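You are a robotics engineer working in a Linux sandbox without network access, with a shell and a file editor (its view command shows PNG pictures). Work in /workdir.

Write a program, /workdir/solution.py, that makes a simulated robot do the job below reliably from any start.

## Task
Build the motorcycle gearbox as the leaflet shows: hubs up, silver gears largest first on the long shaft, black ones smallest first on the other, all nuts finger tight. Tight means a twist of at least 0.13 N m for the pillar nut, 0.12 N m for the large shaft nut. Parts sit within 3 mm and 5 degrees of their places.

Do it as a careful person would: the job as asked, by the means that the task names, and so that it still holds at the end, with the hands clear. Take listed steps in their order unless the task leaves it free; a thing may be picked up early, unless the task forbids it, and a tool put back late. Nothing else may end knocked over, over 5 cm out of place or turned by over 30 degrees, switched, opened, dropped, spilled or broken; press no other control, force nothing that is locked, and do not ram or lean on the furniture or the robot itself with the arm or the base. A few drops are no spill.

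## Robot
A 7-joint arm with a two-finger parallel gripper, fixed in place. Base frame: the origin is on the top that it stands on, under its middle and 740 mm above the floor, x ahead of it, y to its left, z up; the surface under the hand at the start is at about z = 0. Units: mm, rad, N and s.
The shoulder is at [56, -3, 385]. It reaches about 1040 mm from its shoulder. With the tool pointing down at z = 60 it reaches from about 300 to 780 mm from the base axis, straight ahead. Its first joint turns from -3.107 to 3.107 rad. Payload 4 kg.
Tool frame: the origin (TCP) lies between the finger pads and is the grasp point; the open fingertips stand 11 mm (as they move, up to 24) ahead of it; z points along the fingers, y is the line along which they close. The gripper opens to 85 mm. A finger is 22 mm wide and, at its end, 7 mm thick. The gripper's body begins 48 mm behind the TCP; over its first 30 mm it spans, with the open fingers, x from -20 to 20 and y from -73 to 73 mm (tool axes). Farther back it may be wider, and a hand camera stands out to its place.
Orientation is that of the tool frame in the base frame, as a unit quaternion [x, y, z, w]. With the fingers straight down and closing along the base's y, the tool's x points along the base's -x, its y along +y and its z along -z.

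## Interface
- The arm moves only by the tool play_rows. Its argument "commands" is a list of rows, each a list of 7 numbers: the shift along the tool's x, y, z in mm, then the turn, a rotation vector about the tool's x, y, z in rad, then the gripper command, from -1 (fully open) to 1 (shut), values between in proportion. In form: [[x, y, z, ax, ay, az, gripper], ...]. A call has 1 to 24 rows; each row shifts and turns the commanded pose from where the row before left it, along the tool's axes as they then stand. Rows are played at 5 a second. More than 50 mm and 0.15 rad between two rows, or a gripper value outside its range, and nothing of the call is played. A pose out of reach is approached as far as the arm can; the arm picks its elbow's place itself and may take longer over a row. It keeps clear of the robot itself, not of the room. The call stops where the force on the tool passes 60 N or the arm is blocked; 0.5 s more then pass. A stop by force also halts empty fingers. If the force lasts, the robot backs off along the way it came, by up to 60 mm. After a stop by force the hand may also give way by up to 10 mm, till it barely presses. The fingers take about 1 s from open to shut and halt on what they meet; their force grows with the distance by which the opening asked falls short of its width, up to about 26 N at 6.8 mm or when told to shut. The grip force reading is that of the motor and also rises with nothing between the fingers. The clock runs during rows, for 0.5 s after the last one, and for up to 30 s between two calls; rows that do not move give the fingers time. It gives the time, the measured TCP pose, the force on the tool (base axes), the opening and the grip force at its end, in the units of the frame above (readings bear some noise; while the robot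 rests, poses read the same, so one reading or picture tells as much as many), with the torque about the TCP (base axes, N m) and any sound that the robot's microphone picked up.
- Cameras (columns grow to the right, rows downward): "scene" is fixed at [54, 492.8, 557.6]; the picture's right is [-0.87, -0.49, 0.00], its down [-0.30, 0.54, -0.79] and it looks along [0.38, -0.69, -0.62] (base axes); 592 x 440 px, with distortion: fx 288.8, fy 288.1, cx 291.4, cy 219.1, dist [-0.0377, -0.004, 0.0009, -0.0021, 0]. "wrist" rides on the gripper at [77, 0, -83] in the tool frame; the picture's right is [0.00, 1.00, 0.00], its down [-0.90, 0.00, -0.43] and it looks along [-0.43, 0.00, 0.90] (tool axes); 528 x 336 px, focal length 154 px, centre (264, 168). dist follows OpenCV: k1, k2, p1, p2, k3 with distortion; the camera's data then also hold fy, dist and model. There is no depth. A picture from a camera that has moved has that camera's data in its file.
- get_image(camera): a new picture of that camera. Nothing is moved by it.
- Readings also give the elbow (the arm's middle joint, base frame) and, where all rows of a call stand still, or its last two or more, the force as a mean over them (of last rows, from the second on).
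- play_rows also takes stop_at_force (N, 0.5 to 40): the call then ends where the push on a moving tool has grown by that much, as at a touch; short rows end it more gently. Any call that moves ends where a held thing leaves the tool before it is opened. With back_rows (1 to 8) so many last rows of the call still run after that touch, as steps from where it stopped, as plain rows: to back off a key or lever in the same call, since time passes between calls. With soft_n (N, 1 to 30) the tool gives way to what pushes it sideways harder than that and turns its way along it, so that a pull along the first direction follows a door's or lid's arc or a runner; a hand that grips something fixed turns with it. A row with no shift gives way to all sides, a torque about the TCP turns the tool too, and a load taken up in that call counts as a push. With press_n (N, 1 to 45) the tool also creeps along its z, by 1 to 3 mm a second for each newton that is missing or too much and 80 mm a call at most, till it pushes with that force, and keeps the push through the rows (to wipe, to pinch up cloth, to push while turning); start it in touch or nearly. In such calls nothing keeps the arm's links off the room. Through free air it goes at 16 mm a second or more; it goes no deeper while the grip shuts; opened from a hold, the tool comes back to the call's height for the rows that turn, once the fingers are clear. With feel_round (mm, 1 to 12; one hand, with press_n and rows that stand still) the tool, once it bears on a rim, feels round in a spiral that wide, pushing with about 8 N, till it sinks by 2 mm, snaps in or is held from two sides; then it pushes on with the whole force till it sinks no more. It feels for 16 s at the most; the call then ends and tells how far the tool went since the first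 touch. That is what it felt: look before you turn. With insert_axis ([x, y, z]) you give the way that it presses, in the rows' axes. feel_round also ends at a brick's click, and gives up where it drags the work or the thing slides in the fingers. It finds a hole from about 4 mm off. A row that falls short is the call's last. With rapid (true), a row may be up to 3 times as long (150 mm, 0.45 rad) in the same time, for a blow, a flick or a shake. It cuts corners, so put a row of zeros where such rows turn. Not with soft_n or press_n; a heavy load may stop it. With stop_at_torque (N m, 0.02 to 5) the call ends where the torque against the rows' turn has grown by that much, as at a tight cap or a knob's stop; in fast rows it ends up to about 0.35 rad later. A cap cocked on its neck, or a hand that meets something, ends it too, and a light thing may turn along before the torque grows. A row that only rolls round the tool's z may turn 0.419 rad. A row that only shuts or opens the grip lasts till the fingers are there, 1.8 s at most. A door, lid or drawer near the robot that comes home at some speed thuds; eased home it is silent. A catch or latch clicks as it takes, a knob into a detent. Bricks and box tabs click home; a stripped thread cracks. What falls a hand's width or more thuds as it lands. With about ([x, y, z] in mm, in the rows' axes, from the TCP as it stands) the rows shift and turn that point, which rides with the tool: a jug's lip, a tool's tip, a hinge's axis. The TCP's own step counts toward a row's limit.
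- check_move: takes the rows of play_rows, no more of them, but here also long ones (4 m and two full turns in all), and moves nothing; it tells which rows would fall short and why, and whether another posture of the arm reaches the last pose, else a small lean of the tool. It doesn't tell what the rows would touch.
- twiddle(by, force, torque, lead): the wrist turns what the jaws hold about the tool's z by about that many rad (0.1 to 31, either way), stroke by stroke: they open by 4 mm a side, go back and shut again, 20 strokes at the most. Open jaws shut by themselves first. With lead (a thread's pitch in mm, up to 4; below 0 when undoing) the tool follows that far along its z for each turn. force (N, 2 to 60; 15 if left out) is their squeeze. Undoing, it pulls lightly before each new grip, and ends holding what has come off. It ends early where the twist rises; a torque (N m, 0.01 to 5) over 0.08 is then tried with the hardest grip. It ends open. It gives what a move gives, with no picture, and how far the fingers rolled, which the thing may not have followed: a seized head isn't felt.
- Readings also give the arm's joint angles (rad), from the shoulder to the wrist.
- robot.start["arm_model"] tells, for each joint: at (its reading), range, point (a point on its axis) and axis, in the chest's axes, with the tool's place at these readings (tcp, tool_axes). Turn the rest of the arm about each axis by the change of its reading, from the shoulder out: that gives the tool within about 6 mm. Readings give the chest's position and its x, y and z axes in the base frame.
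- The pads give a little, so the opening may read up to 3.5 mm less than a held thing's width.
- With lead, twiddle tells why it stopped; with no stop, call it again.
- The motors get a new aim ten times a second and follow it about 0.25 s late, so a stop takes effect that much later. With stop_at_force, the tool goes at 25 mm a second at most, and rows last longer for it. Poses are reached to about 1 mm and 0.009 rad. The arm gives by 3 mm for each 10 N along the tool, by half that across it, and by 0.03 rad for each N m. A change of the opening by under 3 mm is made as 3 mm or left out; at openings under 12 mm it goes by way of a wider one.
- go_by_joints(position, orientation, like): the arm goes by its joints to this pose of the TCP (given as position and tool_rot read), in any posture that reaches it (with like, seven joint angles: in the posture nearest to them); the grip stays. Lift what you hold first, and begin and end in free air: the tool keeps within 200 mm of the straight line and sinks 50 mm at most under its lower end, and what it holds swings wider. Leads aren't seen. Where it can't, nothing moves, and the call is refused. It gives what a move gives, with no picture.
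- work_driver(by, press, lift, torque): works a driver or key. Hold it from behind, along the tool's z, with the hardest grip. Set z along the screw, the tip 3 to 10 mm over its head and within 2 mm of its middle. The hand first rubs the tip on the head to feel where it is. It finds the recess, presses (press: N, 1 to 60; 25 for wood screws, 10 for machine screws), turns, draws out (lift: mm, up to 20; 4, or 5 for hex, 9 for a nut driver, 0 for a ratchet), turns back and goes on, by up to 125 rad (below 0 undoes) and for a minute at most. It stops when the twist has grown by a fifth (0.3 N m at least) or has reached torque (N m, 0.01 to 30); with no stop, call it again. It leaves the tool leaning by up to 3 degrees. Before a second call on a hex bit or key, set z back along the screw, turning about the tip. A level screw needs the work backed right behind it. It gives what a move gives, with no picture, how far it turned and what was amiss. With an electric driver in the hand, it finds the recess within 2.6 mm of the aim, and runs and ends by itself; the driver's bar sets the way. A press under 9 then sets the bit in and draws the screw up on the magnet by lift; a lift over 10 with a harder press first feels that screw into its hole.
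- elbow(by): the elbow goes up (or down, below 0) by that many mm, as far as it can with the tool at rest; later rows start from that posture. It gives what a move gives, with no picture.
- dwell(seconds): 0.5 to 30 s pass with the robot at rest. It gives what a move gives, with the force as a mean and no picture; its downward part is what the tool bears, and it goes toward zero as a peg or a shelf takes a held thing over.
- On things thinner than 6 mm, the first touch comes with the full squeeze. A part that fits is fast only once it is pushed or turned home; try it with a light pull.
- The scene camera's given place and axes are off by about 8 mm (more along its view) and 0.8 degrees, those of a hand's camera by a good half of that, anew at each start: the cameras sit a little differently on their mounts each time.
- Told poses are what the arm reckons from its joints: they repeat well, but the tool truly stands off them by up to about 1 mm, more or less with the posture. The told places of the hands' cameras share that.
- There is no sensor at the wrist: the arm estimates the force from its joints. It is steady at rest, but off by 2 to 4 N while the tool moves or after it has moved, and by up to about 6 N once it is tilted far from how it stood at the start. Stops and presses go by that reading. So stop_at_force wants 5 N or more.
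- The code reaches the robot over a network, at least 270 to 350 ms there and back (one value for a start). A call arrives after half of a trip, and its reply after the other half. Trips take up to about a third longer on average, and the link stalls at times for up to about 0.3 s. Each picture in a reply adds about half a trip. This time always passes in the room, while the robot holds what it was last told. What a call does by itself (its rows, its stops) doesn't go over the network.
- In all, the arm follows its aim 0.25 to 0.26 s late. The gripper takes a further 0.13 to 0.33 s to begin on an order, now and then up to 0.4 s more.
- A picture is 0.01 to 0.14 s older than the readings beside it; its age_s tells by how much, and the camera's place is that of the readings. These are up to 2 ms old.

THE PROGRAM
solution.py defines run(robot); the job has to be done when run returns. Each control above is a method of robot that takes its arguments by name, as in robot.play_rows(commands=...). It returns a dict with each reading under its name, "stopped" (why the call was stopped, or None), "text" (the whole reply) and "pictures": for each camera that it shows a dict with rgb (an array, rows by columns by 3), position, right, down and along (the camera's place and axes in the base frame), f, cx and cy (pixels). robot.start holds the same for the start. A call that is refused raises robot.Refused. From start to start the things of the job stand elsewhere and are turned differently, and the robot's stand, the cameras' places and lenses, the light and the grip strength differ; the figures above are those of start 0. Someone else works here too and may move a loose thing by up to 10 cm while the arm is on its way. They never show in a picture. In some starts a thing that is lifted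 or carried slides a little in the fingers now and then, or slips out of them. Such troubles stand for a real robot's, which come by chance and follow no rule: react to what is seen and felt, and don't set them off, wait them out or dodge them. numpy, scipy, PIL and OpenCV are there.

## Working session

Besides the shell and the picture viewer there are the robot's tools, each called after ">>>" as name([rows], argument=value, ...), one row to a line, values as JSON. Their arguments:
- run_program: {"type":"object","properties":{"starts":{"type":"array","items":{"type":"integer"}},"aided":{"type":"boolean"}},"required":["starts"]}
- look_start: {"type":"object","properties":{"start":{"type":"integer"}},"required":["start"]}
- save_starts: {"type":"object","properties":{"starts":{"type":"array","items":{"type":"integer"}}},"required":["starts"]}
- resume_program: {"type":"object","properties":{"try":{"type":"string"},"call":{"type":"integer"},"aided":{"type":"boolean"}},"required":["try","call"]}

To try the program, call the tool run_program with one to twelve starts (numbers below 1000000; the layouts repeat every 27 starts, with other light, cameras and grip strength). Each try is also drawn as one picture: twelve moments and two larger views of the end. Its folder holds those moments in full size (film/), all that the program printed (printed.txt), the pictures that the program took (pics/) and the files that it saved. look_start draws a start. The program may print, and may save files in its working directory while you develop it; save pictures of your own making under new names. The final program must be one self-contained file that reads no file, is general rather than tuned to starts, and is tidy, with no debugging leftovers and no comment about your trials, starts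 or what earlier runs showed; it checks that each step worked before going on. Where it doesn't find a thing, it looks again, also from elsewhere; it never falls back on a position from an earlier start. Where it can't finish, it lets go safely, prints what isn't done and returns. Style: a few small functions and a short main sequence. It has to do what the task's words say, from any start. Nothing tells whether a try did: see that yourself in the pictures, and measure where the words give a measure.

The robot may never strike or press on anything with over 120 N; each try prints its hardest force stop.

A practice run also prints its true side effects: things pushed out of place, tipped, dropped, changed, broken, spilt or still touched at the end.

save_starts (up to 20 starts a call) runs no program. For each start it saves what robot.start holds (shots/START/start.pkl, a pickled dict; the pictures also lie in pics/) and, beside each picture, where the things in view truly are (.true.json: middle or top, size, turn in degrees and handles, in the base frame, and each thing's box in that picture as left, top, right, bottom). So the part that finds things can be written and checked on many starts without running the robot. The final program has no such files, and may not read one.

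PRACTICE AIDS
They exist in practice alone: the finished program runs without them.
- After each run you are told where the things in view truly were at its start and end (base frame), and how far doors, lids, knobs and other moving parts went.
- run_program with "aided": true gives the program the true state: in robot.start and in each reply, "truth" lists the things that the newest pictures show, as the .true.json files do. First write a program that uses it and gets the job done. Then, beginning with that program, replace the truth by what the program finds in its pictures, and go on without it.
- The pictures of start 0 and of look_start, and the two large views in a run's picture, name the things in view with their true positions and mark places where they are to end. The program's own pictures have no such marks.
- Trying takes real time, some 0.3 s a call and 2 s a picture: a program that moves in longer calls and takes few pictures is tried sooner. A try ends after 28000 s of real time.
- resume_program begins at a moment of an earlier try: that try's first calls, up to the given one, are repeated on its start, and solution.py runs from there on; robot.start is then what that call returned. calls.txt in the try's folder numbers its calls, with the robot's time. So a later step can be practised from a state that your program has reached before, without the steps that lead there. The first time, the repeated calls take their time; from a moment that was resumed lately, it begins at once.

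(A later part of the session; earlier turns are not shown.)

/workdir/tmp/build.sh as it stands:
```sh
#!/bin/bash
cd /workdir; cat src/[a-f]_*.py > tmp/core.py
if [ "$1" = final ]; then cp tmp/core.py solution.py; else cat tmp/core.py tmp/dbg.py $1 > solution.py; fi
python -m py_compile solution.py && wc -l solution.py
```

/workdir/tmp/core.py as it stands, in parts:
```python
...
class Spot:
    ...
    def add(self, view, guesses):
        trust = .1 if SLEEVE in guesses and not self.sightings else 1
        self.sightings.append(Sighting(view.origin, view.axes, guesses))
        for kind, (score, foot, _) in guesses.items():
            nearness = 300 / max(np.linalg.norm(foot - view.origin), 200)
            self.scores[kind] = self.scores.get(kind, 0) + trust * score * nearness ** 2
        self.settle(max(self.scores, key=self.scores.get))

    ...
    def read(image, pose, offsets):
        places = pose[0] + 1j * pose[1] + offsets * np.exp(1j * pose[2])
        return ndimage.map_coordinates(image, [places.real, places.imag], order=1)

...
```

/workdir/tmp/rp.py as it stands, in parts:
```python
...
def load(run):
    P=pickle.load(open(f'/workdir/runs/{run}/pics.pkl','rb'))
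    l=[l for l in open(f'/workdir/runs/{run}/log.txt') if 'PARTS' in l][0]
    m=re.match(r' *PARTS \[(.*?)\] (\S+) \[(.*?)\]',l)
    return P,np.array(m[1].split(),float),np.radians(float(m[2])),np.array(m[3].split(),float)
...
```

```bash
cd /workdir; cat src/f_job.py; cat tmp/dbg.py
```

```text
# ---------------------------------------------------------------- the job

# A part goes on the post `along` the base's middle line. Its foot meets the post at the height `entry`
# and ends at `seat`; a nut is screwed for the last `thread` mm of the way.
Step = namedtuple('Step', 'kind along seat entry thread pitch', defaults=(0, 0))
LONG, SHORT, PILLARS = 21, -21, (70, -70)
STEPS = [*(step for silver, black, seat in zip(SILVER_GEARS, BLACK_GEARS, (23, 41, 59, 77))
           for step in (Step(silver, LONG, seat, 139), Step(black, SHORT, seat, 116))),
         *(Step(SLEEVE, along, 20, 122.5) for along in PILLARS),
         Step(BRIDGE, 0, 96, 122.5), Step(BEARING, LONG, 100, 139), Step(BEARING, SHORT, 100, 116),
         *(Step(PILLAR_NUT, along, 108, 122.5, 7, 1.25) for along in PILLARS),
         Step(SPROCKET, LONG, 109, 139), Step(SHAFT_NUT, LONG, 125, 139, 8, 1.5)]
BASE = np.array(slab((-117, -55), (117, 55), 6, 3) + slab((-97, -47), (97, 47), 22, 5)
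                + column(LONG, 0, 20, 139, 7) + column(SHORT, 0, 20, 116, 7)
                + column(PILLARS[0], 0, 20, 122.5, 5) + column(PILLARS[1], 0, 20, 122.5, 5))
OVER = 165.     # a foot at this height passes over the posts
TOUCH = 7       # N
TIGHT = .18     # N m: what the nuts need, and the error of the reading
LEANS = np.radians([0, 8, -8, 15, -15, 22, -22, 30, -30, 38, -38, 45, 52, 58])
FLAT_LEANS = np.radians([70, 64, 58])   # a gear gripped like this
TIPPED = np.radians(-65)                # and let go like this tips over

# How the tool is to stand, the least room that leaves, and how it takes the part on (a slant, a height or an angle).
Way = namedtuple('Way', 'worth gap heading lean extent', defaults=(0,))


def headings(kind, yaw):
    """The headings at which the jaws close on a part properly."""
    degrees = {BRIDGE: [0, 180], ASKEW: [-27, 27, 153, 207], LYING: [0, 180], ENDWAYS: [90, 270]}
    return yaw + np.radians(degrees.get(kind, range(0, 360, 15)))


def grip_pose(kind, foot, heading, lean):
    """Where the tool grips a part: the lowest corner of the fingertips at the kind's floor, and near its axis."""
    R, edge = tool_axes(heading, lean), -7 * np.clip(lean / .26, -1, 1)
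    point = foot + (kind.floor + (11 - abs(edge)) * abs(np.sin(lean))) * UP
    return point + kind.beyond * np.sign(lean) * level(heading) - R @ [edge, 0, tip_ahead(kind.width)], R


def lift(heading, slant):
    """The way up after a grip."""
    return -80 * tool_axes(heading, slant)[:, 2]


def held_as(kind, lean):
    """A gripped part's foot in the tool frame, and the lean at which the part is upright."""
    p, R = grip_pose(kind, np.zeros(3), 0., lean)
    if kind is LYING:
        return ([38 * np.sign(lean), 0, 9.5] - p) @ R, lean - np.copysign(np.pi / 2, lean)
    return -p @ R, lean


class Planner(Scout):
    """Chooses how the tool stands for each part of the job."""

    def __init__(self, robot):
        super().__init__(robot, [step.kind for step in STEPS])
        self.middle = self.yaw = None
        self.misses = []    # the place and way of each grip that failed

    def prepare(self):
        self.jaws(30)
        self.line(np.r_[self.p[:2], max(self.p[2], 340)])
        self.twist(SHOULDER, min(1.2 - azimuth(self.p), 0))     # away from the stand's mast
        self.middle, self.yaw = self.study()
        self.fixed = np.vstack([STAND, np.c_[self.middle + BASE[:, :3] @ turn('Z', self.yaw).T, BASE[:, 3]]])
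        self.take_stock()

    def post(self, step, height):
        return self.middle + step.along * level(self.yaw) + height * UP

    def missed(self, foot):
        return [way for place, way in self.misses if apart(place, foot) < 15]

    def way_to_take(self, kind, foot, heading, lean, balls):
        """The extent is the slant of the lift: steep, or where that lacks room, back the way that the hand came.
        A way like one that has failed here counts as tighter."""
        p, R = grip_pose(kind, foot, heading, lean)
        steep = np.clip(lean, -.3, .3)
        stops = [p, p - 45 * R[:, 2], p - 90 * R[:, 2], p + lift(heading, steep) / 2, p + lift(heading, steep)]
        gaps = self.gaps(balls, hand_boxes(kind.width, kind.gape), stops, R)
        gap, slant = max((gaps.min(), steep), (min(*gaps[:3], 2) - 2, lean))
        for way in self.missed(foot):
            if between(way.heading, heading) < .6 and abs(way.lean - lean) < .2:
                gap = min(gap, 2) - 3
        return Way(min(gap, 12) - between(heading, azimuth(foot)), gap, heading, lean, slant)

    def way_to_fit(self, step, hold, heading, lean, balls):
        """The extent is the lowest height to which the hand can bring the part's foot."""
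        R, rest = tool_axes(heading, lean), step.seat + step.thread
        drops = np.array([0] if step.thread else [38, 30, 24, 18, 14, 10, 6, 3, 0])
        heights = np.r_[OVER, step.entry, rest + drops[drops <= max(step.entry - 14 - rest, 10)]]
        stops = [self.post(step, height) - R @ hold for height in heights]
        gaps = np.minimum.accumulate(self.gaps(balls, hand_boxes(step.kind.width + 3, step.kind.width + 10), stops, R))
        last = np.flatnonzero(gaps >= min(gaps[2], 2))[-1]
        worth = min(gaps[last], 6) - (heights[last] - rest) / 5 - between(heading, azimuth(stops[0]))
        return Way(worth, gaps[last], heading, lean, heights[last])

    def plan(self, step, spot):
        """The ways to take the part and to fit it, at one lean: with room, little lean and little drop."""
        balls, plans = self.obstacles(but=spot), []
        there, here = (balls[apart(balls, place) < 450] for place in (spot.foot, self.middle))
        for lean in LEANS[abs(LEANS) > .45] if spot.kind is LYING else LEANS:
            hold, upright = held_as(spot.kind, lean)
            cost = 2 * max(abs(lean), abs(upright))
            if not plans or max(plans)[0] < 2 - cost:
                take = max(self.way_to_take(spot.kind, spot.foot, h, lean, there) for h in headings(spot.kind, spot.yaw))
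                fit = max(self.way_to_fit(step, hold, h, upright, here) for h in headings(step.kind, self.yaw))
                drop = fit.extent - step.seat - step.thread
                plans.append((min(take.gap / 2 - .5, fit.gap, 2) - cost - drop / 20, take, fit))
        return max(plans)[1:]

    def plan_shift(self, spot, kinds, leans):
        """The roomiest way to grip a part as one of these kinds, and a free place in easy reach to bring it to."""
        balls = self.obstacles(but=spot)
        kind, take = max(((kind, self.way_to_take(kind, spot.foot, heading, lean, balls))
                          for kind in kinds for heading, lean in product(headings(kind, spot.yaw), leans)),
                         key=lambda pair: min(pair[1].gap, 10) - abs(pair[1].lean - leans[0]))
        free = np.minimum(self.space.CELL * ndimage.distance_transform_edt(~self.space.under(balls)), self.space.inland - 40)
        awkward = abs(apart(self.space.places, SHOULDER) - 520) / 4 + 40 * abs(azimuth(self.space.places))
        return kind, take, self.space.best(np.minimum(free, 110) - awkward)

    def way_to_screw(self, step):
        """The longest stroke, at the least lean, that the arm can make round the nut."""
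        balls, boxes, ways = self.obstacles(), hand_boxes(step.kind.width + 3, step.kind.gape), []
        balls = balls[apart(balls, self.middle) < 450]
        for stroke, lean, heading in product(np.radians([180, 120, 60]), LEANS[:9], headings(step.kind, 0)):
            bound = 3 + stroke / 2 - 5 * abs(lean)
            if not ways or max(ways).worth < bound:
                p, R = map(np.array, zip(*(grip_pose(step.kind, self.post(step, step.seat), h, lean)
                                           for h in heading - np.linspace(0, stroke, 7))))
                q, spare = posture(p, R)
                if spare.min() > 0 and abs(np.diff(q, axis=0)).max() < 1:
                    gap = self.gaps(balls, boxes, np.vstack([p, p + 45 * UP]), np.vstack([R, R])).min()
                    ways.append(Way(bound + min(gap - 2, 0) + min(spare.min() / 40 - 1, 0), gap, heading, lean, stroke))
        if not ways:
            raise Stuck(f'the {step.kind.name} is out of reach')
        return max(ways)


class Fitter(Planner):
    """Takes the parts and fits them."""
    attempt = taken_at = None   # the place and way of the latest grip, and the tool's pose in it

    def holds(self, kind):
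        return kind.width - 4 < self.width() < kind.gape - 6

    def grip(self, spot, kind, way):
        """Hover for a last look, go down and shut the jaws."""
        foot, heading = spot.foot, way.heading
        self.jaws(kind.gape)
        p, R = grip_pose(kind, foot, heading, way.lean)
        self.travel(p - 90 * R[:, 2], R)
        self.look()
        if spot.family not in (ROUND, SLEEVE):
            heading = min(headings(kind, spot.yaw), key=lambda h: between(h, way.heading))
        if spot not in self.candidates() or apart(spot.foot, foot) > 10 or between(heading, way.heading) > .13:
            raise Trouble(f'the {kind.name} is no longer where it was')
        if self.way_to_take(kind, spot.foot, heading, way.lean, self.obstacles(but=spot)).gap < min(way.gap - 4, 0):
            raise Trouble(f'something is in the way of the {kind.name}')
        p, R = grip_pose(kind, spot.foot, heading, way.lean)
        self.follow([(p - 40 * R[:, 2], R)])
        self.line(p, stop_at_force=TOUCH)
        if np.linalg.norm(self.p - p) < 3.5:
            self.jaws(0)
        if self.width() < 5:    # it is lower than this kind
            spot.scores[spot.kind] /= 5
        if self.opening or not self.holds(kind):
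            raise Trouble(f'the fingers missed the {kind.name}')

    def take(self, spot, kind, way):
        """Grip the part and lift it."""
        self.attempt = spot.foot, way
        try:
            self.grip(spot, kind, way)
        except Trouble:
            self.misses.append(self.attempt)
            raise
        points = (spot.balls()[:, :3] - self.p) @ self.R
        self.load, self.taken_at = [(points.min(0), points.max(0), 0)], (self.p, self.R)
        self.space.solid[:, self.space.under(spot.balls())] = False
        self.spots.remove(spot)
        self.line(self.p + lift(way.heading, way.extent))
        if self.now['stopped'] or not self.holds(kind):
            raise Trouble(f'the {kind.name} did not come up')

    def shift(self, spot, kind, take, place, lean):
        """Bring a part to another place."""
        balls = self.obstacles(but=spot)
        put = max(self.way_to_take(kind, place, heading, lean, balls) for heading in headings(SLEEVE, 0))
        if min(take.gap, put.gap) < -12:
            self.misses.append((spot.foot, take))
            raise Trouble(f'the {kind.name} is out of reach')
        self.take(spot, kind, take)
        self.set_down(*grip_pose(kind, place, put.heading, lean))

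    def make_room(self, spot, kinds):
        kind, take, place = self.plan_shift(spot, kinds, LEANS)
        self.shift(spot, kind, take, place, take.lean)
        raise Trouble(f'there is no room to fit the {kind.name}')

    def turn_over(self, spot, kind, leans):
        """Let a part go at a slant, so that it tips over; one that isn't in the open is first brought there."""
        kind, take, place = self.plan_shift(spot, [kind], leans)
        if apart(place, spot.foot) > 100:
            self.make_room(spot, [kind])
        self.shift(spot, kind, take, place + 50 * UP, TIPPED)
        self.misses.clear()
        raise Trouble(f'the {kind.name} does not lie upright')

    def lower(self, step, hold, way):
        """Lower the held part along its post, feeling for the way; the height that its foot came to on the post."""
        def height():
            return (self.p + self.R @ hold)[2]
        goal = way.extent - 3 * (way.extent == step.seat + step.thread)
        for reach in 4, 4, 7, 7, None:
            if apart(self.p + self.R @ hold, self.post(step, 0)) > 9:   # it would slide down beside the post
                return step.entry
            self.line(self.p + (goal - height()) * UP, stop_at_force=TOUCH)
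            if height() < way.extent + 2 or not reach or not self.holds(step.kind):
                return height()
            if step.kind in BLACK_GEARS and height() < step.seat + 13:  # tooth on tooth
                self.line(self.p - 2 * UP)
                for angle in .26, -.52, .26:
                    self.twist(self.post(step, 0), angle)
            else:
                self.feel(reach, 8 if height() > step.entry - 4 else 12)

    def press_home(self, step, way):
        """Straddle the post and press on the part just let go; how far it is felt to stand above its seat."""
        kind = step.kind
        opening = 14 if kind is SLEEVE else 20 if kind.width < 30 else 24
        p, R = grip_pose(kind, self.post(step, step.seat + kind.height - kind.floor), way.heading, way.lean)
        if kind.width < opening + 4 or self.gaps(self.fixed, hand_boxes(opening, opening)[1:], [p], R)[0] < 1:
            return 0
        for force in 12, 25:
            self.line(np.r_[self.p[:2], max(self.p[2] + kind.height - kind.floor, p[2]) + 8])
            self.jaws(opening)
            self.line(np.r_[self.p[:2], p[2] - 5], stop_at_force=force)
            if self.p[2] < p[2] + 3:
                return 0
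        return self.p[2] - p[2]

    def regrip(self, step, hold, height):
        self.jaws(step.kind.width + 10)
        self.line(self.post(step, height) - self.R @ hold, stop_at_force=TOUCH)
        self.jaws(0)
        if not self.holds(step.kind):
            raise Trouble(f'the {step.kind.name} is not on its post')

    def check_fall(self, step, hold, way):
        """Make sure that a part which slipped out right over its post has fallen on to it."""
        def on_bench():
            return len(self.candidates()) == self.wanted.count(step.kind)
        if way.extent == step.seat + step.thread:
            self.regrip(step, hold, way.extent)
            return self.let_go()
        self.withdraw()
        self.sweep(320, enough=on_bench)
        if on_bench():
            raise Trouble(f'the {step.kind.name} slipped from the fingers')

    def put_on(self, step, hold, way):
        """Bring the held part on to its post and down to its seat, gripping it anew where it hangs."""
        R = tool_axes(way.heading, way.lean)
        self.travel(self.post(step, OVER) - R @ hold, R)
        for _ in range(3):
            height, held = self.lower(step, hold, way), self.holds(step.kind)
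            if height > step.entry - 4 and held:
                self.misses.append(self.attempt)
                raise Trouble(f'the {step.kind.name} does not go on')
            self.let_go()
            if height > step.entry - 4:
                return self.check_fall(step, hold, way)
            if height < step.seat + 2 or not (excess := self.press_home(step, way)):
                return None
            self.regrip(step, hold, step.seat + excess)
        raise Stuck(f'the {step.kind.name} does not go down to its seat')

    def torque(self, centre):
        """The torque on the tool about the upright through `centre`."""
        return self.now['moment'][2] + np.cross(self.p - centre, self.now['force'])[2] / 1000

    def stroke(self, kind, centre, angle):
        """Grip the nut, turn it and let go: the angle made, and the torque that it bore at the end."""
        idle = self.torque(centre)
        self.jaws(0)
        if not self.holds(kind):
            raise Trouble(f'the {kind.name} is not on its post')
        made = self.twist(centre, -angle, stop_at_torque=.25)
        for _ in range(15 if self.now['stopped'] else 0):
            made += self.twist(centre, -.04)
            if self.torque(centre) - idle > TIGHT + .12 or not self.holds(kind):
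                break
        borne = self.torque(centre)
        self.jaws(kind.gape)
        return -made, borne - self.torque(centre)

    def screw(self, step):
        """Turn the nut down its thread, stroke by stroke, until it has borne the torque three times."""
        centre, way, firm = self.post(step, step.seat), self.way_to_screw(step), 0
        p, R = grip_pose(step.kind, centre, way.heading, way.lean)
        self.persist(self.reach_down, p, R)
        to_go = 2 * np.pi * step.thread / step.pitch
        for _ in range(int(4 * to_go / way.extent)):
            angle, torque = self.stroke(step.kind, centre, way.extent)
            to_go -= angle
            firm += to_go < 0 and torque > TIGHT
            if firm == 3:
                return
            turns = turn('Z', np.linspace(-angle, 0, int(abs(angle) / .13) + 2)[1:])
            if not self.follow((centre + Z @ (p - centre), Z @ R) for Z in turns):
                self.persist(self.reach_down, p, R)
        raise Stuck(f'the {step.kind.name} does not get tight')

    def let_go(self):
        self.load = []
        self.jaws(max(self.width() + 10, 29))

    def reach_down(self, p, R, height=45):
        self.travel(p + height * UP, R)
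        self.line(p, stop_at_force=TOUCH)

    def set_down(self, p, R):
        self.reach_down(p - 3 * UP, R, 83)
        self.let_go()

    def rise(self, height):
        if self.p[2] < height - 3:
            self.line(np.r_[self.p[:2], height])

    def withdraw(self):
        """Put back what the hand still holds, and rise clear of the work."""
        if self.load and self.width() > 10:
            self.rise(OVER + 70)
        if self.load and self.width() > 10:
            self.set_down(*self.taken_at)
        if not self.opening:
            self.let_go()
        self.rise(OVER + 30)

    def find_upright(self):
        """The spot of the next part. One that doesn't show, or fails time and again, may lie on its hub or edge."""
        spot = self.find()
        misses = len(self.missed(spot.foot)) if spot and spot.kind in ROUND else 0
        if misses == 2 and spot.kind.teeth:
            self.turn_over(spot, spot.kind.upturned(), FLAT_LEANS)
        if misses % 3 == 2 or not spot:
            self.turn_over(spot or self.find_tumbled(), self.wanted[0].tumbled(), LEANS)
        return spot

    def fit(self, step):
        if step.kind.teeth > from_plate(self.post(step, 0)) + 5:
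            raise Stuck(f"the robot's own stand leaves no room for the {step.kind.name} on its shaft")
        spot = self.find_upright()
        take, way = self.plan(step, spot)
        if take.gap < -2:
            self.look_round(spot.foot)
            take, way = self.plan(step, spot)
        if min(take.gap, way.gap) < -12:
            self.make_room(spot, [spot.kind, *{LYING: [ENDWAYS], BRIDGE: [ASKEW]}.get(spot.kind, [])])
        self.take(spot, spot.kind, take)
        self.put_on(step, held_as(spot.kind, take.lean)[0], way)
        if step.thread:
            self.screw(step)
        self.fixed = np.vstack([self.fixed, step.kind.balls(self.post(step, step.seat), self.yaw)])
        self.wanted.pop(0)
        self.misses.clear()

    def persist(self, action, *arguments):
        """Do something, beginning anew from above after each setback."""
        for _ in range(28):
            try:
                self.withdraw()
                return action(*arguments)
            except Trouble as trouble:
                reason = str(trouble)
        raise Stuck(reason)


def run(robot):
    fitter = Fitter(robot)
    try:
        fitter.persist(fitter.prepare)
        for step in STEPS:
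            fitter.persist(fitter.fit, step)
        print('The gearbox is built.')
    except (Stuck, robot.Refused) as reason:
        print(f'Stopped: {reason}. Not done:', ', '.join(kind.name for kind in fitter.wanted))
    with suppress(Stuck, robot.Refused):
        fitter.persist(fitter.rise, 280)


# ======== practice wrapper
import time, pickle, traceback, functools
np.set_printoptions(precision=1, suppress=True, linewidth=220)
_L = {'f': None, 'n': 0, 'd': 0, 'pics': 0}
def _log(*a):
    if _L['f'] is None: _L['f'] = open('log.txt', 'w')
    print(' ' * _L['d'], *a, file=_L['f'], flush=True)
def _s(x):
    if isinstance(x, Step): return f'{x.kind.name}@{x.along}'
    if isinstance(x, Kind): return x.name
    if isinstance(x, Spot): return f'<{x.kind.name} {x.foot} y{np.degrees(x.yaw):.0f} s{x.scores[x.kind]:.0f} n{len(x.sightings)}>'
    if isinstance(x, Way): return f'(gap {x.gap:.1f} h{np.degrees(x.heading):.0f} l{np.degrees(x.lean):.0f} z{x.extent:.1f})'
    if isinstance(x, (tuple, list)): return ' '.join(map(_s, x))
    if isinstance(x, np.ndarray): return str(x) if x.ndim == 1 else f'h{np.degrees(np.arctan2(x[0,1],-x[1,1])):.0f}l{np.degrees(np.arcsin(x[2,0])):.0f}'
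    if isinstance(x, float): return f'{x:.2f}'
    if isinstance(x, View) or callable(x): return ''
    return str(x)
def _wrap(cls, name, result=False):
    f = getattr(cls, name)
    @functools.wraps(f)
    def g(self, *a, **k):
        if not result: _log(f'{name} {_s(a)} [call {_L["n"]} t={self.now["clock"]:.0f} pic {_L["pics"]}]')
        _L['d'] += 1
        try: r = f(self, *a, **k)
        except Trouble as e:
            if not hasattr(e, 'told'): e.told = 1; _log('TROUBLE', e)
            raise
        finally: _L['d'] -= 1
        if result: _log(f'{name} -> {_s(r)}')
        if name == 'fit': _log('DONE', _s(a), [(t['centre'], t.get('tilt')) for t in self.now.get('truth', []) if t['name'].endswith(a[0].kind.name)])
        if name == 'prepare': _log('PARTS', self.middle, np.degrees(self.yaw), self.mount, _s(self.parts()))
        return r
    setattr(cls, name, g)
for _n in 'prepare fit take put_on regrip check_fall turn_over make_room screw withdraw set_down look_at travel'.split():
    if hasattr(Fitter, _n): _wrap(Fitter, _n)
for _n in 'find find_tumbled plan plan_shift way_to_screw stroke lower press_home'.split(): _wrap(Fitter, _n, True)
_br = Fitter.route
def _route(self, p, R):
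    r = _br(self, p, R)
    stops = [self.joints(), *r]
    path = pose_at(np.vstack([np.linspace(a, b, 24) for a, b in zip(stops, stops[1:])]))
    g = np.minimum(clearance(self.obstacles(), hand_boxes(0, self.opening) + self.load, *path), self.space.wall_gaps(*path[:2]))
    if g.min() < min(0, g[0], g[-1]): _log(f'TIGHT route {g.min():.0f} ({g[0]:.0f} {g[-1]:.0f}) n{len(r)} from {_s(self.p)} {_s(self.R)}')
    return r
Fitter.route = _route
class _Robot:
    def __init__(s, r): s.r, s.start, s.Refused = r, r.start, r.Refused
    def __getattr__(s, name):
        def call(**k):
            try: o = getattr(s.r, name)(**k)
            except s.r.Refused as e: _log('refused', name, str(e)[:100]); raise
            _L['n'] += 1
            if name == 'get_image': _L['pics'] += 1; s.pics.append(o['pictures']['wrist']); return o
            std = ('clock', 'position', 'tool_rot', 'force', 'moment', 'gripper_width', 'grip_force', 'joint angles', 'elbow', 'joints allow', 'chest', 'stops so', 'mean force', 'truth')
            extra = ' '.join(l for l in o['text'].split('\n') if not l.startswith(std))[:230]
            opts = {a: b for a, b in k.items() if a in ('stop_at_force', 'stop_at_torque', 'feel_round')}
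            if name != 'go_by_joints' or o['stopped'] or extra or np.linalg.norm(o['force']) > 10:
                _log(f'. {_L["n"]} {len(k.get("commands", []))}r {opts or ""} p={np.array(o["position"])} F={np.array(o["force"])} Mz={o["moment"][2]} w={o["gripper_width"]} q3={o["joint angles"][2]:.1f} {extra}' + (f' q={o["joint angles"]}' if name == 'go_by_joints' else ''))
            return o
        return call
_run = run
def run(robot):
    r = _Robot(robot); r.pics = []
    try: _run(r)
    except Exception: _log('CRASH', traceback.format_exc()); print('CRASH', traceback.format_exc()[-400:])
    finally:
        pickle.dump(r.pics, open('pics.pkl', 'wb')); _log('END cpu', time.process_time())
```

```bash
cd /workdir; for r in runs/033_start321 runs/033_start350; do echo $r; grep -E "TROUBLE|left the|TIGHT|END" $r/log.txt | cut -c1-150 | uniq -c; grep -E "stroke ->|^ *screw" $r/log.txt | sed 's/ *stroke -> //' | tr '\n' ';' | cut -c1-1800; echo; done; python -m pyflakes tmp/core.py 2>&1 | head; awk '{ if (length($0) > 130) print FILENAME": "FNR": "length($0) }' src/*.py
```

```text
runs/033_start321
      1    TROUBLE the fingers missed the largest silver gear
      1     TIGHT route -1 (36 -0) n1 from [364.5 297.7 103.7] h94l-15
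      1  END cpu 60.315925932
  screw pillar nut@70 [call 276 t=696 pic 53];1.05 0.01;1.05 0.02;1.05 -0.09;1.05 -0.03;1.05 -0.02;1.05 -0.01;1.05 0.03;1.05 -0.00;1.05 0.03;1.05 -0.01;1.05 0.04;1.05 -0.01;1.05 -0.04;1.05 0.02;1.04 0.01;1.05 -0.03;1.05 -0.01;1.05 -0.02;1.05 0.02;1.05 -0.00;1.05 0.04;1.05 0.03;1.05 0.02;1.05 0.03;1.05 0.01;1.05 0.03;1.05 0.04;1.05 0.05;1.05 0.00;1.05 0.04;1.05 0.03;1.05 0.06;1.05 0.03;1.05 0.01;1.05 0.05;1.05 0.10;0.41 0.36;0.66 0.52;0.71 0.69;  screw pillar nut@-70 [call 471 t=1095 pic 55];2.43 0.03;0.91 0.09;3.14 0.02;3.14 0.05;3.14 0.01;3.14 0.02;3.14 0.09;3.14 -0.01;3.14 -0.03;3.14 0.08;1.31 0.02;1.65 0.02;3.14 0.08;3.14 0.10;0.49 0.27;0.15 0.24;0.17 0.28;  screw large shaft nut@21 [call 643 t=1467 pic 59];1.05 0.02;1.05 0.03;1.05 0.01;1.05 0.05;1.05 0.01;1.05 -0.06;1.05 -0.07;1.05 -0.02;1.05 0.03;1.05 0.04;1.05 0.03;1.05 0.05;1.05 0.04;1.05 0.04;1.05 0.04;1.05 0.06;1.05 0.05;1.05 0.06;1.05 0.06;1.05 0.02;1.05 0.05;1.05 0.06;1.05 0.04;1.05 0.04;1.05 0.06;1.05 0.07;1.05 0.05;1.05 0.05;1.05 0.04;1.32 0.01;1.05 -0.01;1.05 -0.00;1.05 0.01;1.05 0.05;1.33 -0.00;1.05 -0.00;0.40 0.21;0.59 0.66;0.58 0.65;

runs/033_start350
      1  END cpu 96.358091307
  screw pillar nut@70 [call 261 t=614 pic 47];3.14 -0.05;3.14 0.07;3.14 -0.01;0.90 0.02;3.14 0.09;3.14 0.20;3.14 -0.02;3.14 0.08;3.14 0.06;3.14 -0.12;3.14 0.04;3.14 0.08;3.14 0.19;0.20 0.42;0.31 0.50;  screw pillar nut@-70 [call 363 t=907 pic 49];3.14 0.05;3.14 -0.01;3.14 0.03;3.14 0.00;3.14 -0.04;3.14 0.13;3.14 0.07;3.14 0.00;3.14 0.06;3.14 0.00;3.14 -0.03;3.42 0.27;0.30 0.21;0.40 0.41;  screw large shaft nut@21 [call 476 t=1196 pic 53];3.73 0.00;3.14 -0.02;3.14 -0.12;3.14 0.03;3.14 0.00;3.14 0.04;3.14 0.00;3.14 0.10;3.14 -0.05;3.14 -0.03;3.14 0.01;2.89 0.31;0.03 0.46;0.07 0.40;
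python3.13: No module named pyflakes
```

```bash
cd /workdir; ls shots | tr '\n' ' '; echo; ls shots/21 shots/21/pics 2>/dev/null; python - <<'E'
import json,glob
for f in glob.glob('shots/21/**/*.true.json',recursive=True):
    d=json.load(open(f))
    print(f)
    for t in (d if isinstance(d,list) else d.get('things',d)):
        print(str(t)[:260])
    break
E
ls runs/033_start318 runs/033_start318/film | head -40; cat runs/033_start318/printed.txt
```

```text
0 1 10 11 12 13 14 15 16 17 18 19 2 20 21 22 23 24 25 26 27 28 29 3 4 5 6 7 8 9 
shots/21:
pics
start.pkl

shots/21/pics:
000_scene.json
000_scene.png
000_scene.true.json
000_wrist.json
000_wrist.png
000_wrist.true.json
shots/21/pics/000_wrist.true.json
{'name': 'largest silver gear', 'centre': [470.0, 163.0, 9.0], 'size': [64.0, 63.0, 18.0], 'yaw': 152.0, 'tilt': 0, 'foot_top_z': [0.0, 18.0], 'box': [292, 70, 321, 101]}
{'name': 'smallest black gear', 'centre': [-37.0, 285.0, 9.0], 'size': [28.0, 28.0, 18.0], 'yaw': 134.0, 'tilt': 0, 'foot_top_z': [0.0, 18.0]}
{'name': 'large silver gear', 'centre': [228.0, 25.0, 9.0], 'size': [56.0, 55.0, 18.0], 'yaw': 169.0, 'tilt': 0, 'foot_top_z': [0.0, 18.0]}
{'name': 'small black gear', 'centre': [111.0, 619.0, 9.0], 'size': [36.0, 36.0, 18.0], 'yaw': -58.0, 'tilt': 0, 'foot_top_z': [0.0, 18.0]}
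{'name': 'small silver gear', 'centre': [298.0, -62.0, 9.0], 'size': [48.0, 47.0, 18.0], 'yaw': 78.0, 'tilt': 0, 'foot_top_z': [0.0, 18.0]}
{'name': 'large black gear', 'centre': [-138.0, 382.0, 9.0], 'size': [44.0, 44.0, 18.0], 'yaw': -57.0, 'tilt': 0, 'foot_top_z': [0.0, 18.0]}
{'name': 'smallest silver gear', 'centre': [429.0, -51.0, 9.0], 'size': [40.0, 39.0, 18.0], 'yaw': -149.0, 'tilt': 0, 'foot_top_z': [0.0, 18.0], 'box': [202, 54, 221, 76]}
{'name': 'largest black gear', 'centre': [234.0, 330.0, 9.0], 'size': [52.0, 52.0, 18.0], 'yaw': -118.0, 'tilt': 0, 'foot_top_z': [0.0, 18.0]}
{'name': 'pillar sleeve', 'centre': [63.0, 425.0, 38.0], 'size': [19.0, 19.0, 76.0], 'yaw': 104.0, 'tilt': 0, 'foot_top_z': [0.0, 76.0]}
{'name': 'red shaft bearing', 'centre': [327.0, 50.0, 5.0], 'size': [32.0, 32.0, 9.0], 'yaw': -43.0, 'tilt': 0, 'foot_top_z': [0.0, 9.0], 'box': [247, 0, 264, 14]}
{'name': 'pillar sleeve', 'centre': [61.0, 391.0, 10.0], 'size': [19.0, 19.0, 76.0], 'yaw': 63.0, 'tilt': 90, 'foot_top_z': [-2.0, 21.0]}
{'name': 'red shaft bearing', 'centre': [285.0, 126.0, 5.0], 'size': [32.0, 32.0, 9.0], 'yaw': 59.0, 'tilt': 0, 'foot_top_z': [0.0, 9.0]}
{'name': 'bearing bridge', 'centre': [126.0, 443.0, 6.0], 'size': [168.0, 45.0, 12.0], 'yaw': -50.0, 'tilt': 0, 'foot_top_z': [0.0, 12.0]}
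{'name': 'front sprocket', 'centre': [568.0, 73.0, 8.0], 'size': [63.0, 62.0, 16.0], 'yaw': 31.0, 'tilt': 0, 'foot_top_z': [0.0, 16.0], 'box': [255, 116, 280, 141]}
{'name': 'pillar nut', 'centre': [146.0, 332.0, 6.0], 'size': [21.0, 21.0, 11.0], 'yaw': 63.0, 'tilt': 0, 'foot_top_z': [0.0, 11.0]}
{'name': 'pillar nut', 'centre': [288.0, 255.0, 6.0], 'size': [21.0, 21.0, 11.0], 'yaw': 52.0, 'tilt': 0, 'foot_top_z': [0.0, 11.0]}
runs/033_start318:
calls.txt
film
film.png
log.txt
pics
pics.pkl
printed.txt
solution.py

runs/033_start318/film:
00_0s.png
01_25s.png
02_39s.png
03_63s.png
04_94s.png
05_130s.png
06_145s.png
07_173s.png
08_206s.png
09_242s.png
10_272s.png
11_312s.png
Stopped: the robot's own stand leaves no room for the large black gear on its shaft. Not done: large black gear, smallest silver gear, largest black gear, pillar sleeve, pillar sleeve, bearing bridge, shaft bearing, shaft bearing, pillar nut, pillar nut, front sprocket, large shaft nut
```

```bash
cd /workdir; python - <<'E'
import json,glob
for s in (21,25,0):
  for f in glob.glob(f'shots/{s}/pics/*.true.json'):
    d=json.load(open(f))
    for t in d:
        if not any(k in t['name'] for k in ('gear ', 'sleeve','bearing','nut','sprocket')) and not t['name'].endswith('gear'): print(s, f[-20:], str(t)[:400])
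E
tail -30 runs/027_start264/log.txt | cut -c1-200
```

```text
    . 397 1r  p=[140.8 207.8 153.8] F=[ 0.4  0.  -2.1] Mz=-0.05 w=55.2 q3=0.0 
    . 398 1r {'stop_at_force': 7} p=[142.  211.6 144.2] F=[-0.2 -0.5 -1.7] Mz=-0.01 w=55.2 q3=0.1 
    . 399 1r  p=[140.5 210.1 144.4] F=[-4.1 -0.9 -1.6] Mz=-0.43 w=45.6 q3=0.1 
    . 400 1r {'stop_at_force': 7} p=[140.4 210.  144.1] F=[-1.9 -1.8 -0.6] Mz=-0.24 w=45.6 q3=0.1 stopped in row 1: the force on the tool changed by as much as was asked; the commanded pose now lies o
    . 401 2r {'feel_round': 4} p=[141.3 210.5 143.5] F=[0.6 0.6 4.1] Mz=0.3 w=45.6 q3=0.1 out of reach, approached as far as the arm can: row 2 (row 2: joint 4 at its end (1 is at the shoulder); short
    . 402 1r {'stop_at_force': 7} p=[140.9 210.6 142.5] F=[ 1.   1.8 -2.6] Mz=0.19 w=45.6 q3=0.1 stopped in row 1: the force on the tool changed by as much as was asked; the commanded pose now lies on
    . 403 2r {'feel_round': 4} p=[140.4 210.5 142.1] F=[-0.2  0.7 -1.9] Mz=-0.03 w=45.1 q3=0.1 the tool went since the first touch: [-0.4, -0.2, -0.3] stopped in row 2: it sank and bears again, or is 
    . 404 1r {'stop_at_force': 7} p=[140.4 210.5 142.2] F=[-0.4  0.8 -1.7] Mz=-0.03 w=45.1 q3=0.1 stopped in row 1: the force on the tool changed by as much as was asked; the commanded pose now lies o
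    . 405 2r {'feel_round': 7} p=[139.6 209.8 141.9] F=[-0.2 -0.6 -1.8] Mz=-0.08 w=45.1 q3=0.1 the tool went since the first touch: [-0.9, -0.7, -0.2] stopped in row 2: it sank and bears again, or is 
    . 406 1r {'stop_at_force': 7} p=[139.6 209.8 142. ] F=[-0.6 -0.5 -1.1] Mz=-0.16 w=45.1 q3=0.1 stopped in row 1: the force on the tool changed by as much as was asked; the commanded pose now lies o
    . 407 2r {'feel_round': 7} p=[138.3 208.8 141.9] F=[-1.  -0.5 -0.9] Mz=-0.28 w=45.1 q3=0.1 the tool went since the first touch: [-1.3, -1.0, -0.2] stopped in row 2: it sank and bears again, or is 
    . 408 1r {'stop_at_force': 7} p=[138.2 208.8 142. ] F=[-0.4 -0.2 -0.4] Mz=-0.23 w=45.1 q3=0.1 stopped in row 1: the force on the tool changed by as much as was asked; the commanded pose now lies o
   lower -> 116.37
   . 409 1r  p=[138.2 208.8 141.9] F=[-0.6  0.3 -1.4] Mz=-0.21 w=55.2 q3=0.1 
    . 410 1r  p=[137.8 208.9 159.5] F=[-2.3 -0.7 -2.1] Mz=-0.07 w=55.2 q3=-0.0 
    . 411 1r  p=[137.7 208.9 159.3] F=[-2.5 -0.9 -1.9] Mz=-0.07 w=24.0 q3=-0.0 
    . 412 1r {'stop_at_force': 12} p=[137.9 209.1 154.2] F=[-0.7 -0.9 -1.6] Mz=0.11 w=24.5 q3=0.0 stopped in row 1: the force on the tool changed by as much as was asked; the commanded pose now lies o
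    . 413 1r  p=[137.6 209.  171.8] F=[ 0.7 -0.2 -2.8] Mz=-0.1 w=24.0 q3=-0.0 
    . 414 1r  p=[137.7 209.1 171.5] F=[ 0.8 -0.4 -2.6] Mz=-0.09 w=24.0 q3=-0.0 
    . 415 2r {'stop_at_force': 25} p=[138.6 209.6 154.1] F=[ 0.1 -1.  -0.9] Mz=0.0 w=24.0 q3=0.0 stopped in row 2: the force on the tool changed by as much as was asked; the commanded pose now lies on
   press_home -> 22.98
   regrip bearing bridge@0 [-4.2 -0.  25.3] 118.98 [call 415 t=1203 pic 66]
    . 416 1r  p=[138.  208.5 154.1] F=[ 0.2 -0.9 -2.8] Mz=-0.08 w=55.2 q3=0.0 
    . 417 1r {'stop_at_force': 7} p=[141.  211.6 144.7] F=[ 1.1 -1.2 -2. ] Mz=-0.02 w=55.2 q3=0.0 
    . 418 1r  p=[140.4 210.  144.9] F=[-1.7 -3.5  1.7] Mz=-0.28 w=46.1 q3=0.0 
 withdraw  [call 418 t=1208 pic 66]
  . 419 1r  p=[140.3 210.  144.9] F=[ 0.8 -0.9 -2.1] Mz=-0.05 w=55.9 q3=0.0 
  . 420 2r  p=[140.9 212.8 195.2] F=[ 0.  -0.4 -3.1] Mz=-0.21 w=56.4 q3=-0.1 
 . 421 2r  p=[140.5 212.  279.6] F=[ 0.1 -1.3 -1.6] Mz=-0.11 w=55.9 q3=-0.1 
 END cpu 66.640510821Traceback (most recent call last):
  File "<stdin>", line 6, in <module>
  File "<stdin>", line 6, in <genexpr>
TypeError: string indices must be integers, not 'str'
```

>>> look_start(start=25)

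```text
clock: 0.0
position: [416.0, 160.0, 372.1]
tool_rot: [0.0, 1.0, 0.0, 0.0]
force: [0.0, 0.0, 0.0]
moment: [0.0, 0.0, 0.0]
gripper_width: 85.3
grip_force: 0.0
joint angles: [-0.208, 0.34, -0.843, 1.684, 0.267, 1.237, 2.447]
elbow: [191.9, -36.0, 783.0]
chest position: [0.1, 0.0, 384.6]
chest axes: [[1.0, -0.0002, 0.0], [0.0002, 1.0, 0.0], [0.0, 0.0, 1.0]]
pictures: runs/034_start25/pics/000_scene.png, runs/034_start25/pics/000_wrist.png
```

View /workdir/runs/034_start25/pics/000_scene.png

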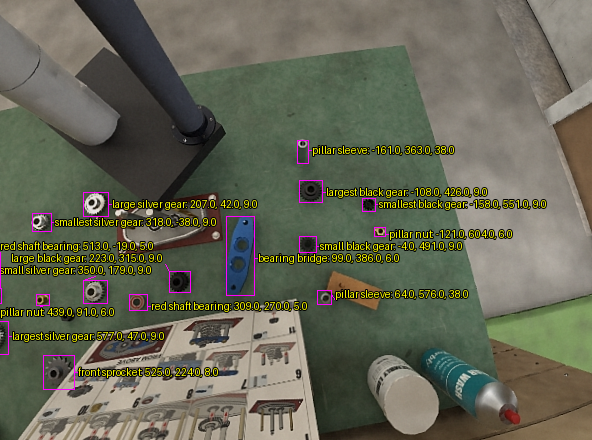

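```bash
cd /workdir; python - <<'E'
import json,glob
for s in (21,25,0):
  for f in glob.glob(f'shots/{s}/pics/*.true.json'):
    d=json.load(open(f))
    if isinstance(d,dict): print({k:(v if not isinstance(v,list) else len(v)) for k,v in d.items()}); d=[v for v in d.values() if isinstance(v,list)][0]
    for t in d:
        if not any(k in t['name'] for k in ('sleeve','bearing','nut','sprocket')) and not t['name'].endswith('gear'): print(s, f[-20:], str(t)[:400])
E
```

```text
{'time_s': 0.0, 'things': 16}
{'time_s': 0.0, 'things': 16}
{'time_s': 0.0, 'things': 16}
{'time_s': 0.0, 'things': 16}
{'time_s': 0.0, 'things': 16}
{'time_s': 0.0, 'things': 16}
```

```bash
cd /workdir; grep -l CRASH runs/*/log.txt | tr '\n' ' '; echo; python - <<'E'
import ast,re
src=open('tmp/core.py').read()
t=ast.parse(src)
names=set()
for n in ast.walk(t):
    if isinstance(n,(ast.FunctionDef,ast.ClassDef)): names.add(n.name)
    elif isinstance(n,(ast.Import,ast.ImportFrom)): names|={a.asname or a.name for a in n.names}
    elif isinstance(n,ast.Name) and isinstance(n.ctx,ast.Store): names.add(n.id)
    elif isinstance(n,ast.Attribute) and isinstance(n.ctx,ast.Store): names.add(n.attr)
    elif isinstance(n,ast.arg): names.add(n.arg)
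for n in sorted(names):
    if len(re.findall(r'\b'+n+r'\b',src))<2: print('unused',n)
E
for r in runs/032_* runs/031_*; do echo -n "$r: "; grep -E "TROUBLE" $r/log.txt | sed 's/ *TROUBLE //' | sort | uniq -c | tr '\n' ';' | sed 's/  */ /g'; echo; done
```

```text
runs/024_start164/log.txt runs/029_start282/log.txt 
runs/032_start324:  1 the smallest silver gear did not come up;
runs/032_start325:  1 a move was cut short;
runs/032_start326:  1 the bearing bridge did not come up;
runs/032_start327: 
runs/032_start328:  1 the fingers missed the large silver gear;
runs/032_start329: 
runs/032_start330:  2 the fingers missed the smallest black gear; 1 the smallest black gear is no longer where it was;
runs/032_start331:  1 a move was cut short; 1 the largest silver gear did not come up; 2 the shaft bearing did not come up;
runs/032_start332: 
runs/032_start333: 
runs/032_start334:  3 a move was cut short; 2 the bearing bridge did not come up; 1 the largest black gear did not come up;
runs/032_start335:  1 the bearing bridge did not come up; 1 the shaft bearing did not come up;
runs/031_start309: 
runs/031_start310:  1 the bearing bridge did not come up; 2 the large silver gear did not come up;
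runs/031_start311:  1 the fingers missed the shaft bearing; 1 the pillar sleeve did not come up;
runs/031_start312:  2 a move was cut short;
runs/031_start313:  1 a move was cut short; 9 the largest black gear did not come up;
runs/031_start314:  1 the fingers missed the largest silver gear;
runs/031_start315:  1 the fingers missed the largest silver gear; 1 there is no room to fit the pillar sleeve;
runs/031_start316:  1 a move was cut short;
runs/031_start317:  1 the pillar sleeve did not come up; 1 there is no room to fit the pillar sleeve;
runs/031_start319: 
runs/031_start320: 
runs/031_start323:  2 a move was cut short; 1 something is in the way of the smallest black gear; 9 the fingers missed the smallest black gear; 1 the smallest black gear does not go on; 2 the smallest black gear does not lie upright; 1 there is no room to fit the smallest black gear;
```

```bash
cd /workdir; for r in runs/024_start164 runs/029_start282; do grep -A14 CRASH $r/log.txt | tail -8 | cut -c1-200; done; for r in runs/032_start325 runs/032_start331 runs/032_start334 runs/031_start312 runs/031_start316; do echo $r; grep -B2 "a move was cut short" $r/log.txt | cut -c1-330; done
```

```text
    try: o = getattr(s.r, name)(**k)
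             ~~~~~~~~~~~~~~~~~~^^^^^
           ~~~~~~~~~~~~^^
Refused: it found no way there; nothing moved
  File "solution.py", line 1271, in _run
    F.persist(F.prepare)
    ~~~~~~~~~^^^^^^^^^^^
  File "solution.py", line 1187, in persist
    raise Stuck(reason)
<run_path>.Stuck: a move was cut short

 END cpu 5.146832399
runs/032_start325
    refused go_by_joints it found no way there; nothing moved
    . 11 21r  p=[238.6  60.3 337.3] F=[-0.7 -0.6  0.4] Mz=-0.04 w=30.3 q3=-0.9 out of reach, approached as far as the arm can: row 18 (row 18: the arm would meet the robot's body; short by 8.0 mm and 0.052 rad)
    TROUBLE a move was cut short
runs/032_start331
   travel [332.5 -20.  190.3] h0l0 [call 273 t=656 pic 54]
    . 274 0r  p=[ 422.5 -116.7  136.1] F=[-0.4 -1.1  0. ] Mz=0.18 w=0.0 q3=-0.0 heard: thud stopped: the held thing left the tool; the commanded pose is now the measured one q=[-0.335, 0.616, -0.03, 2.073, 0.037, 0.452, 1.534]
    TROUBLE a move was cut short
runs/032_start334
   travel [249.5 128.2 201.8] h60l-15 [call 89 t=242 pic 26]
    . 90 0r  p=[358.9 -36.9 196.2] F=[-1.2 -0.2 -2.1] Mz=0.02 w=0.0 q3=0.0 heard: thud stopped: the held thing left the tool; the commanded pose is now the measured one q=[-0.12, 0.377, 0.009, 2.229, -0.007, 0.581, -0.066]
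    TROUBLE a move was cut short
--
   travel [258.4 234.6 227. ] h60l-45 [call 216 t=515 pic 46]
    . 217 0r  p=[445.7 381.2 117.9] F=[-2.8  0.3 -2.8] Mz=0.23 w=0.0 q3=0.1 stopped: the held thing left the tool; the commanded pose is now the measured one q=[1.162, 0.89, 0.073, 1.812, 1.201, 0.607, -2.368]
    TROUBLE a move was cut short
--
   travel [249.5 129.  193.3] h135l8 [call 766 t=1645 pic 69]
    . 767 0r  p=[370.2 -52.2 153.6] F=[-0.5  0.9 -2.1] Mz=-0.11 w=0.0 q3=-0.1 heard: thud stopped: the held thing left the tool; the commanded pose is now the measured one q=[-0.393, 0.482, -0.14, 2.353, -0.215, 0.239, 1.227]
    TROUBLE a move was cut short
runs/031_start312
    . 221 24r  p=[  76.4 -115.3  397. ] F=[1.7 0.8 0.6] Mz=-0.02 w=28.8 q3=0.4 
    . 222 23r  p=[  14.  -106.7  401.4] F=[1.9 1.5 0.4] Mz=-0.2 w=28.8 q3=0.5 out of reach, approached as far as the arm can: row 12 (row 12: the arm would meet the robot's body; short by 5.0 mm and 0.105 rad)
    TROUBLE a move was cut short
--
    . 232 24r  p=[  72.8 -113.7  390.9] F=[ 3.2 -0.8  0.1] Mz=-0.01 w=28.8 q3=0.4 
    . 233 23r  p=[  47.4 -113.7  394.1] F=[2.8 2.5 2.5] Mz=-0.1 w=28.8 q3=0.4 out of reach, approached as far as the arm can: row 6 (row 6: the arm would meet the robot's body; short by 6.0 mm and 0.122 rad)
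    TROUBLE a move was cut short
runs/031_start316
    refused go_by_joints it found no way there; nothing moved
    . 11 22r  p=[240.8  65.8 337.4] F=[-1.8 -0.8  1.9] Mz=0.02 w=30.4 q3=-0.9 out of reach, approached as far as the arm can: row 18 (row 18: the arm would meet the robot's body; short by 10.0 mm and 0.052 rad)
    TROUBLE a move was cut short
```

```bash
cd /workdir; tmp/build.sh
```

```text
1296 solution.py
```

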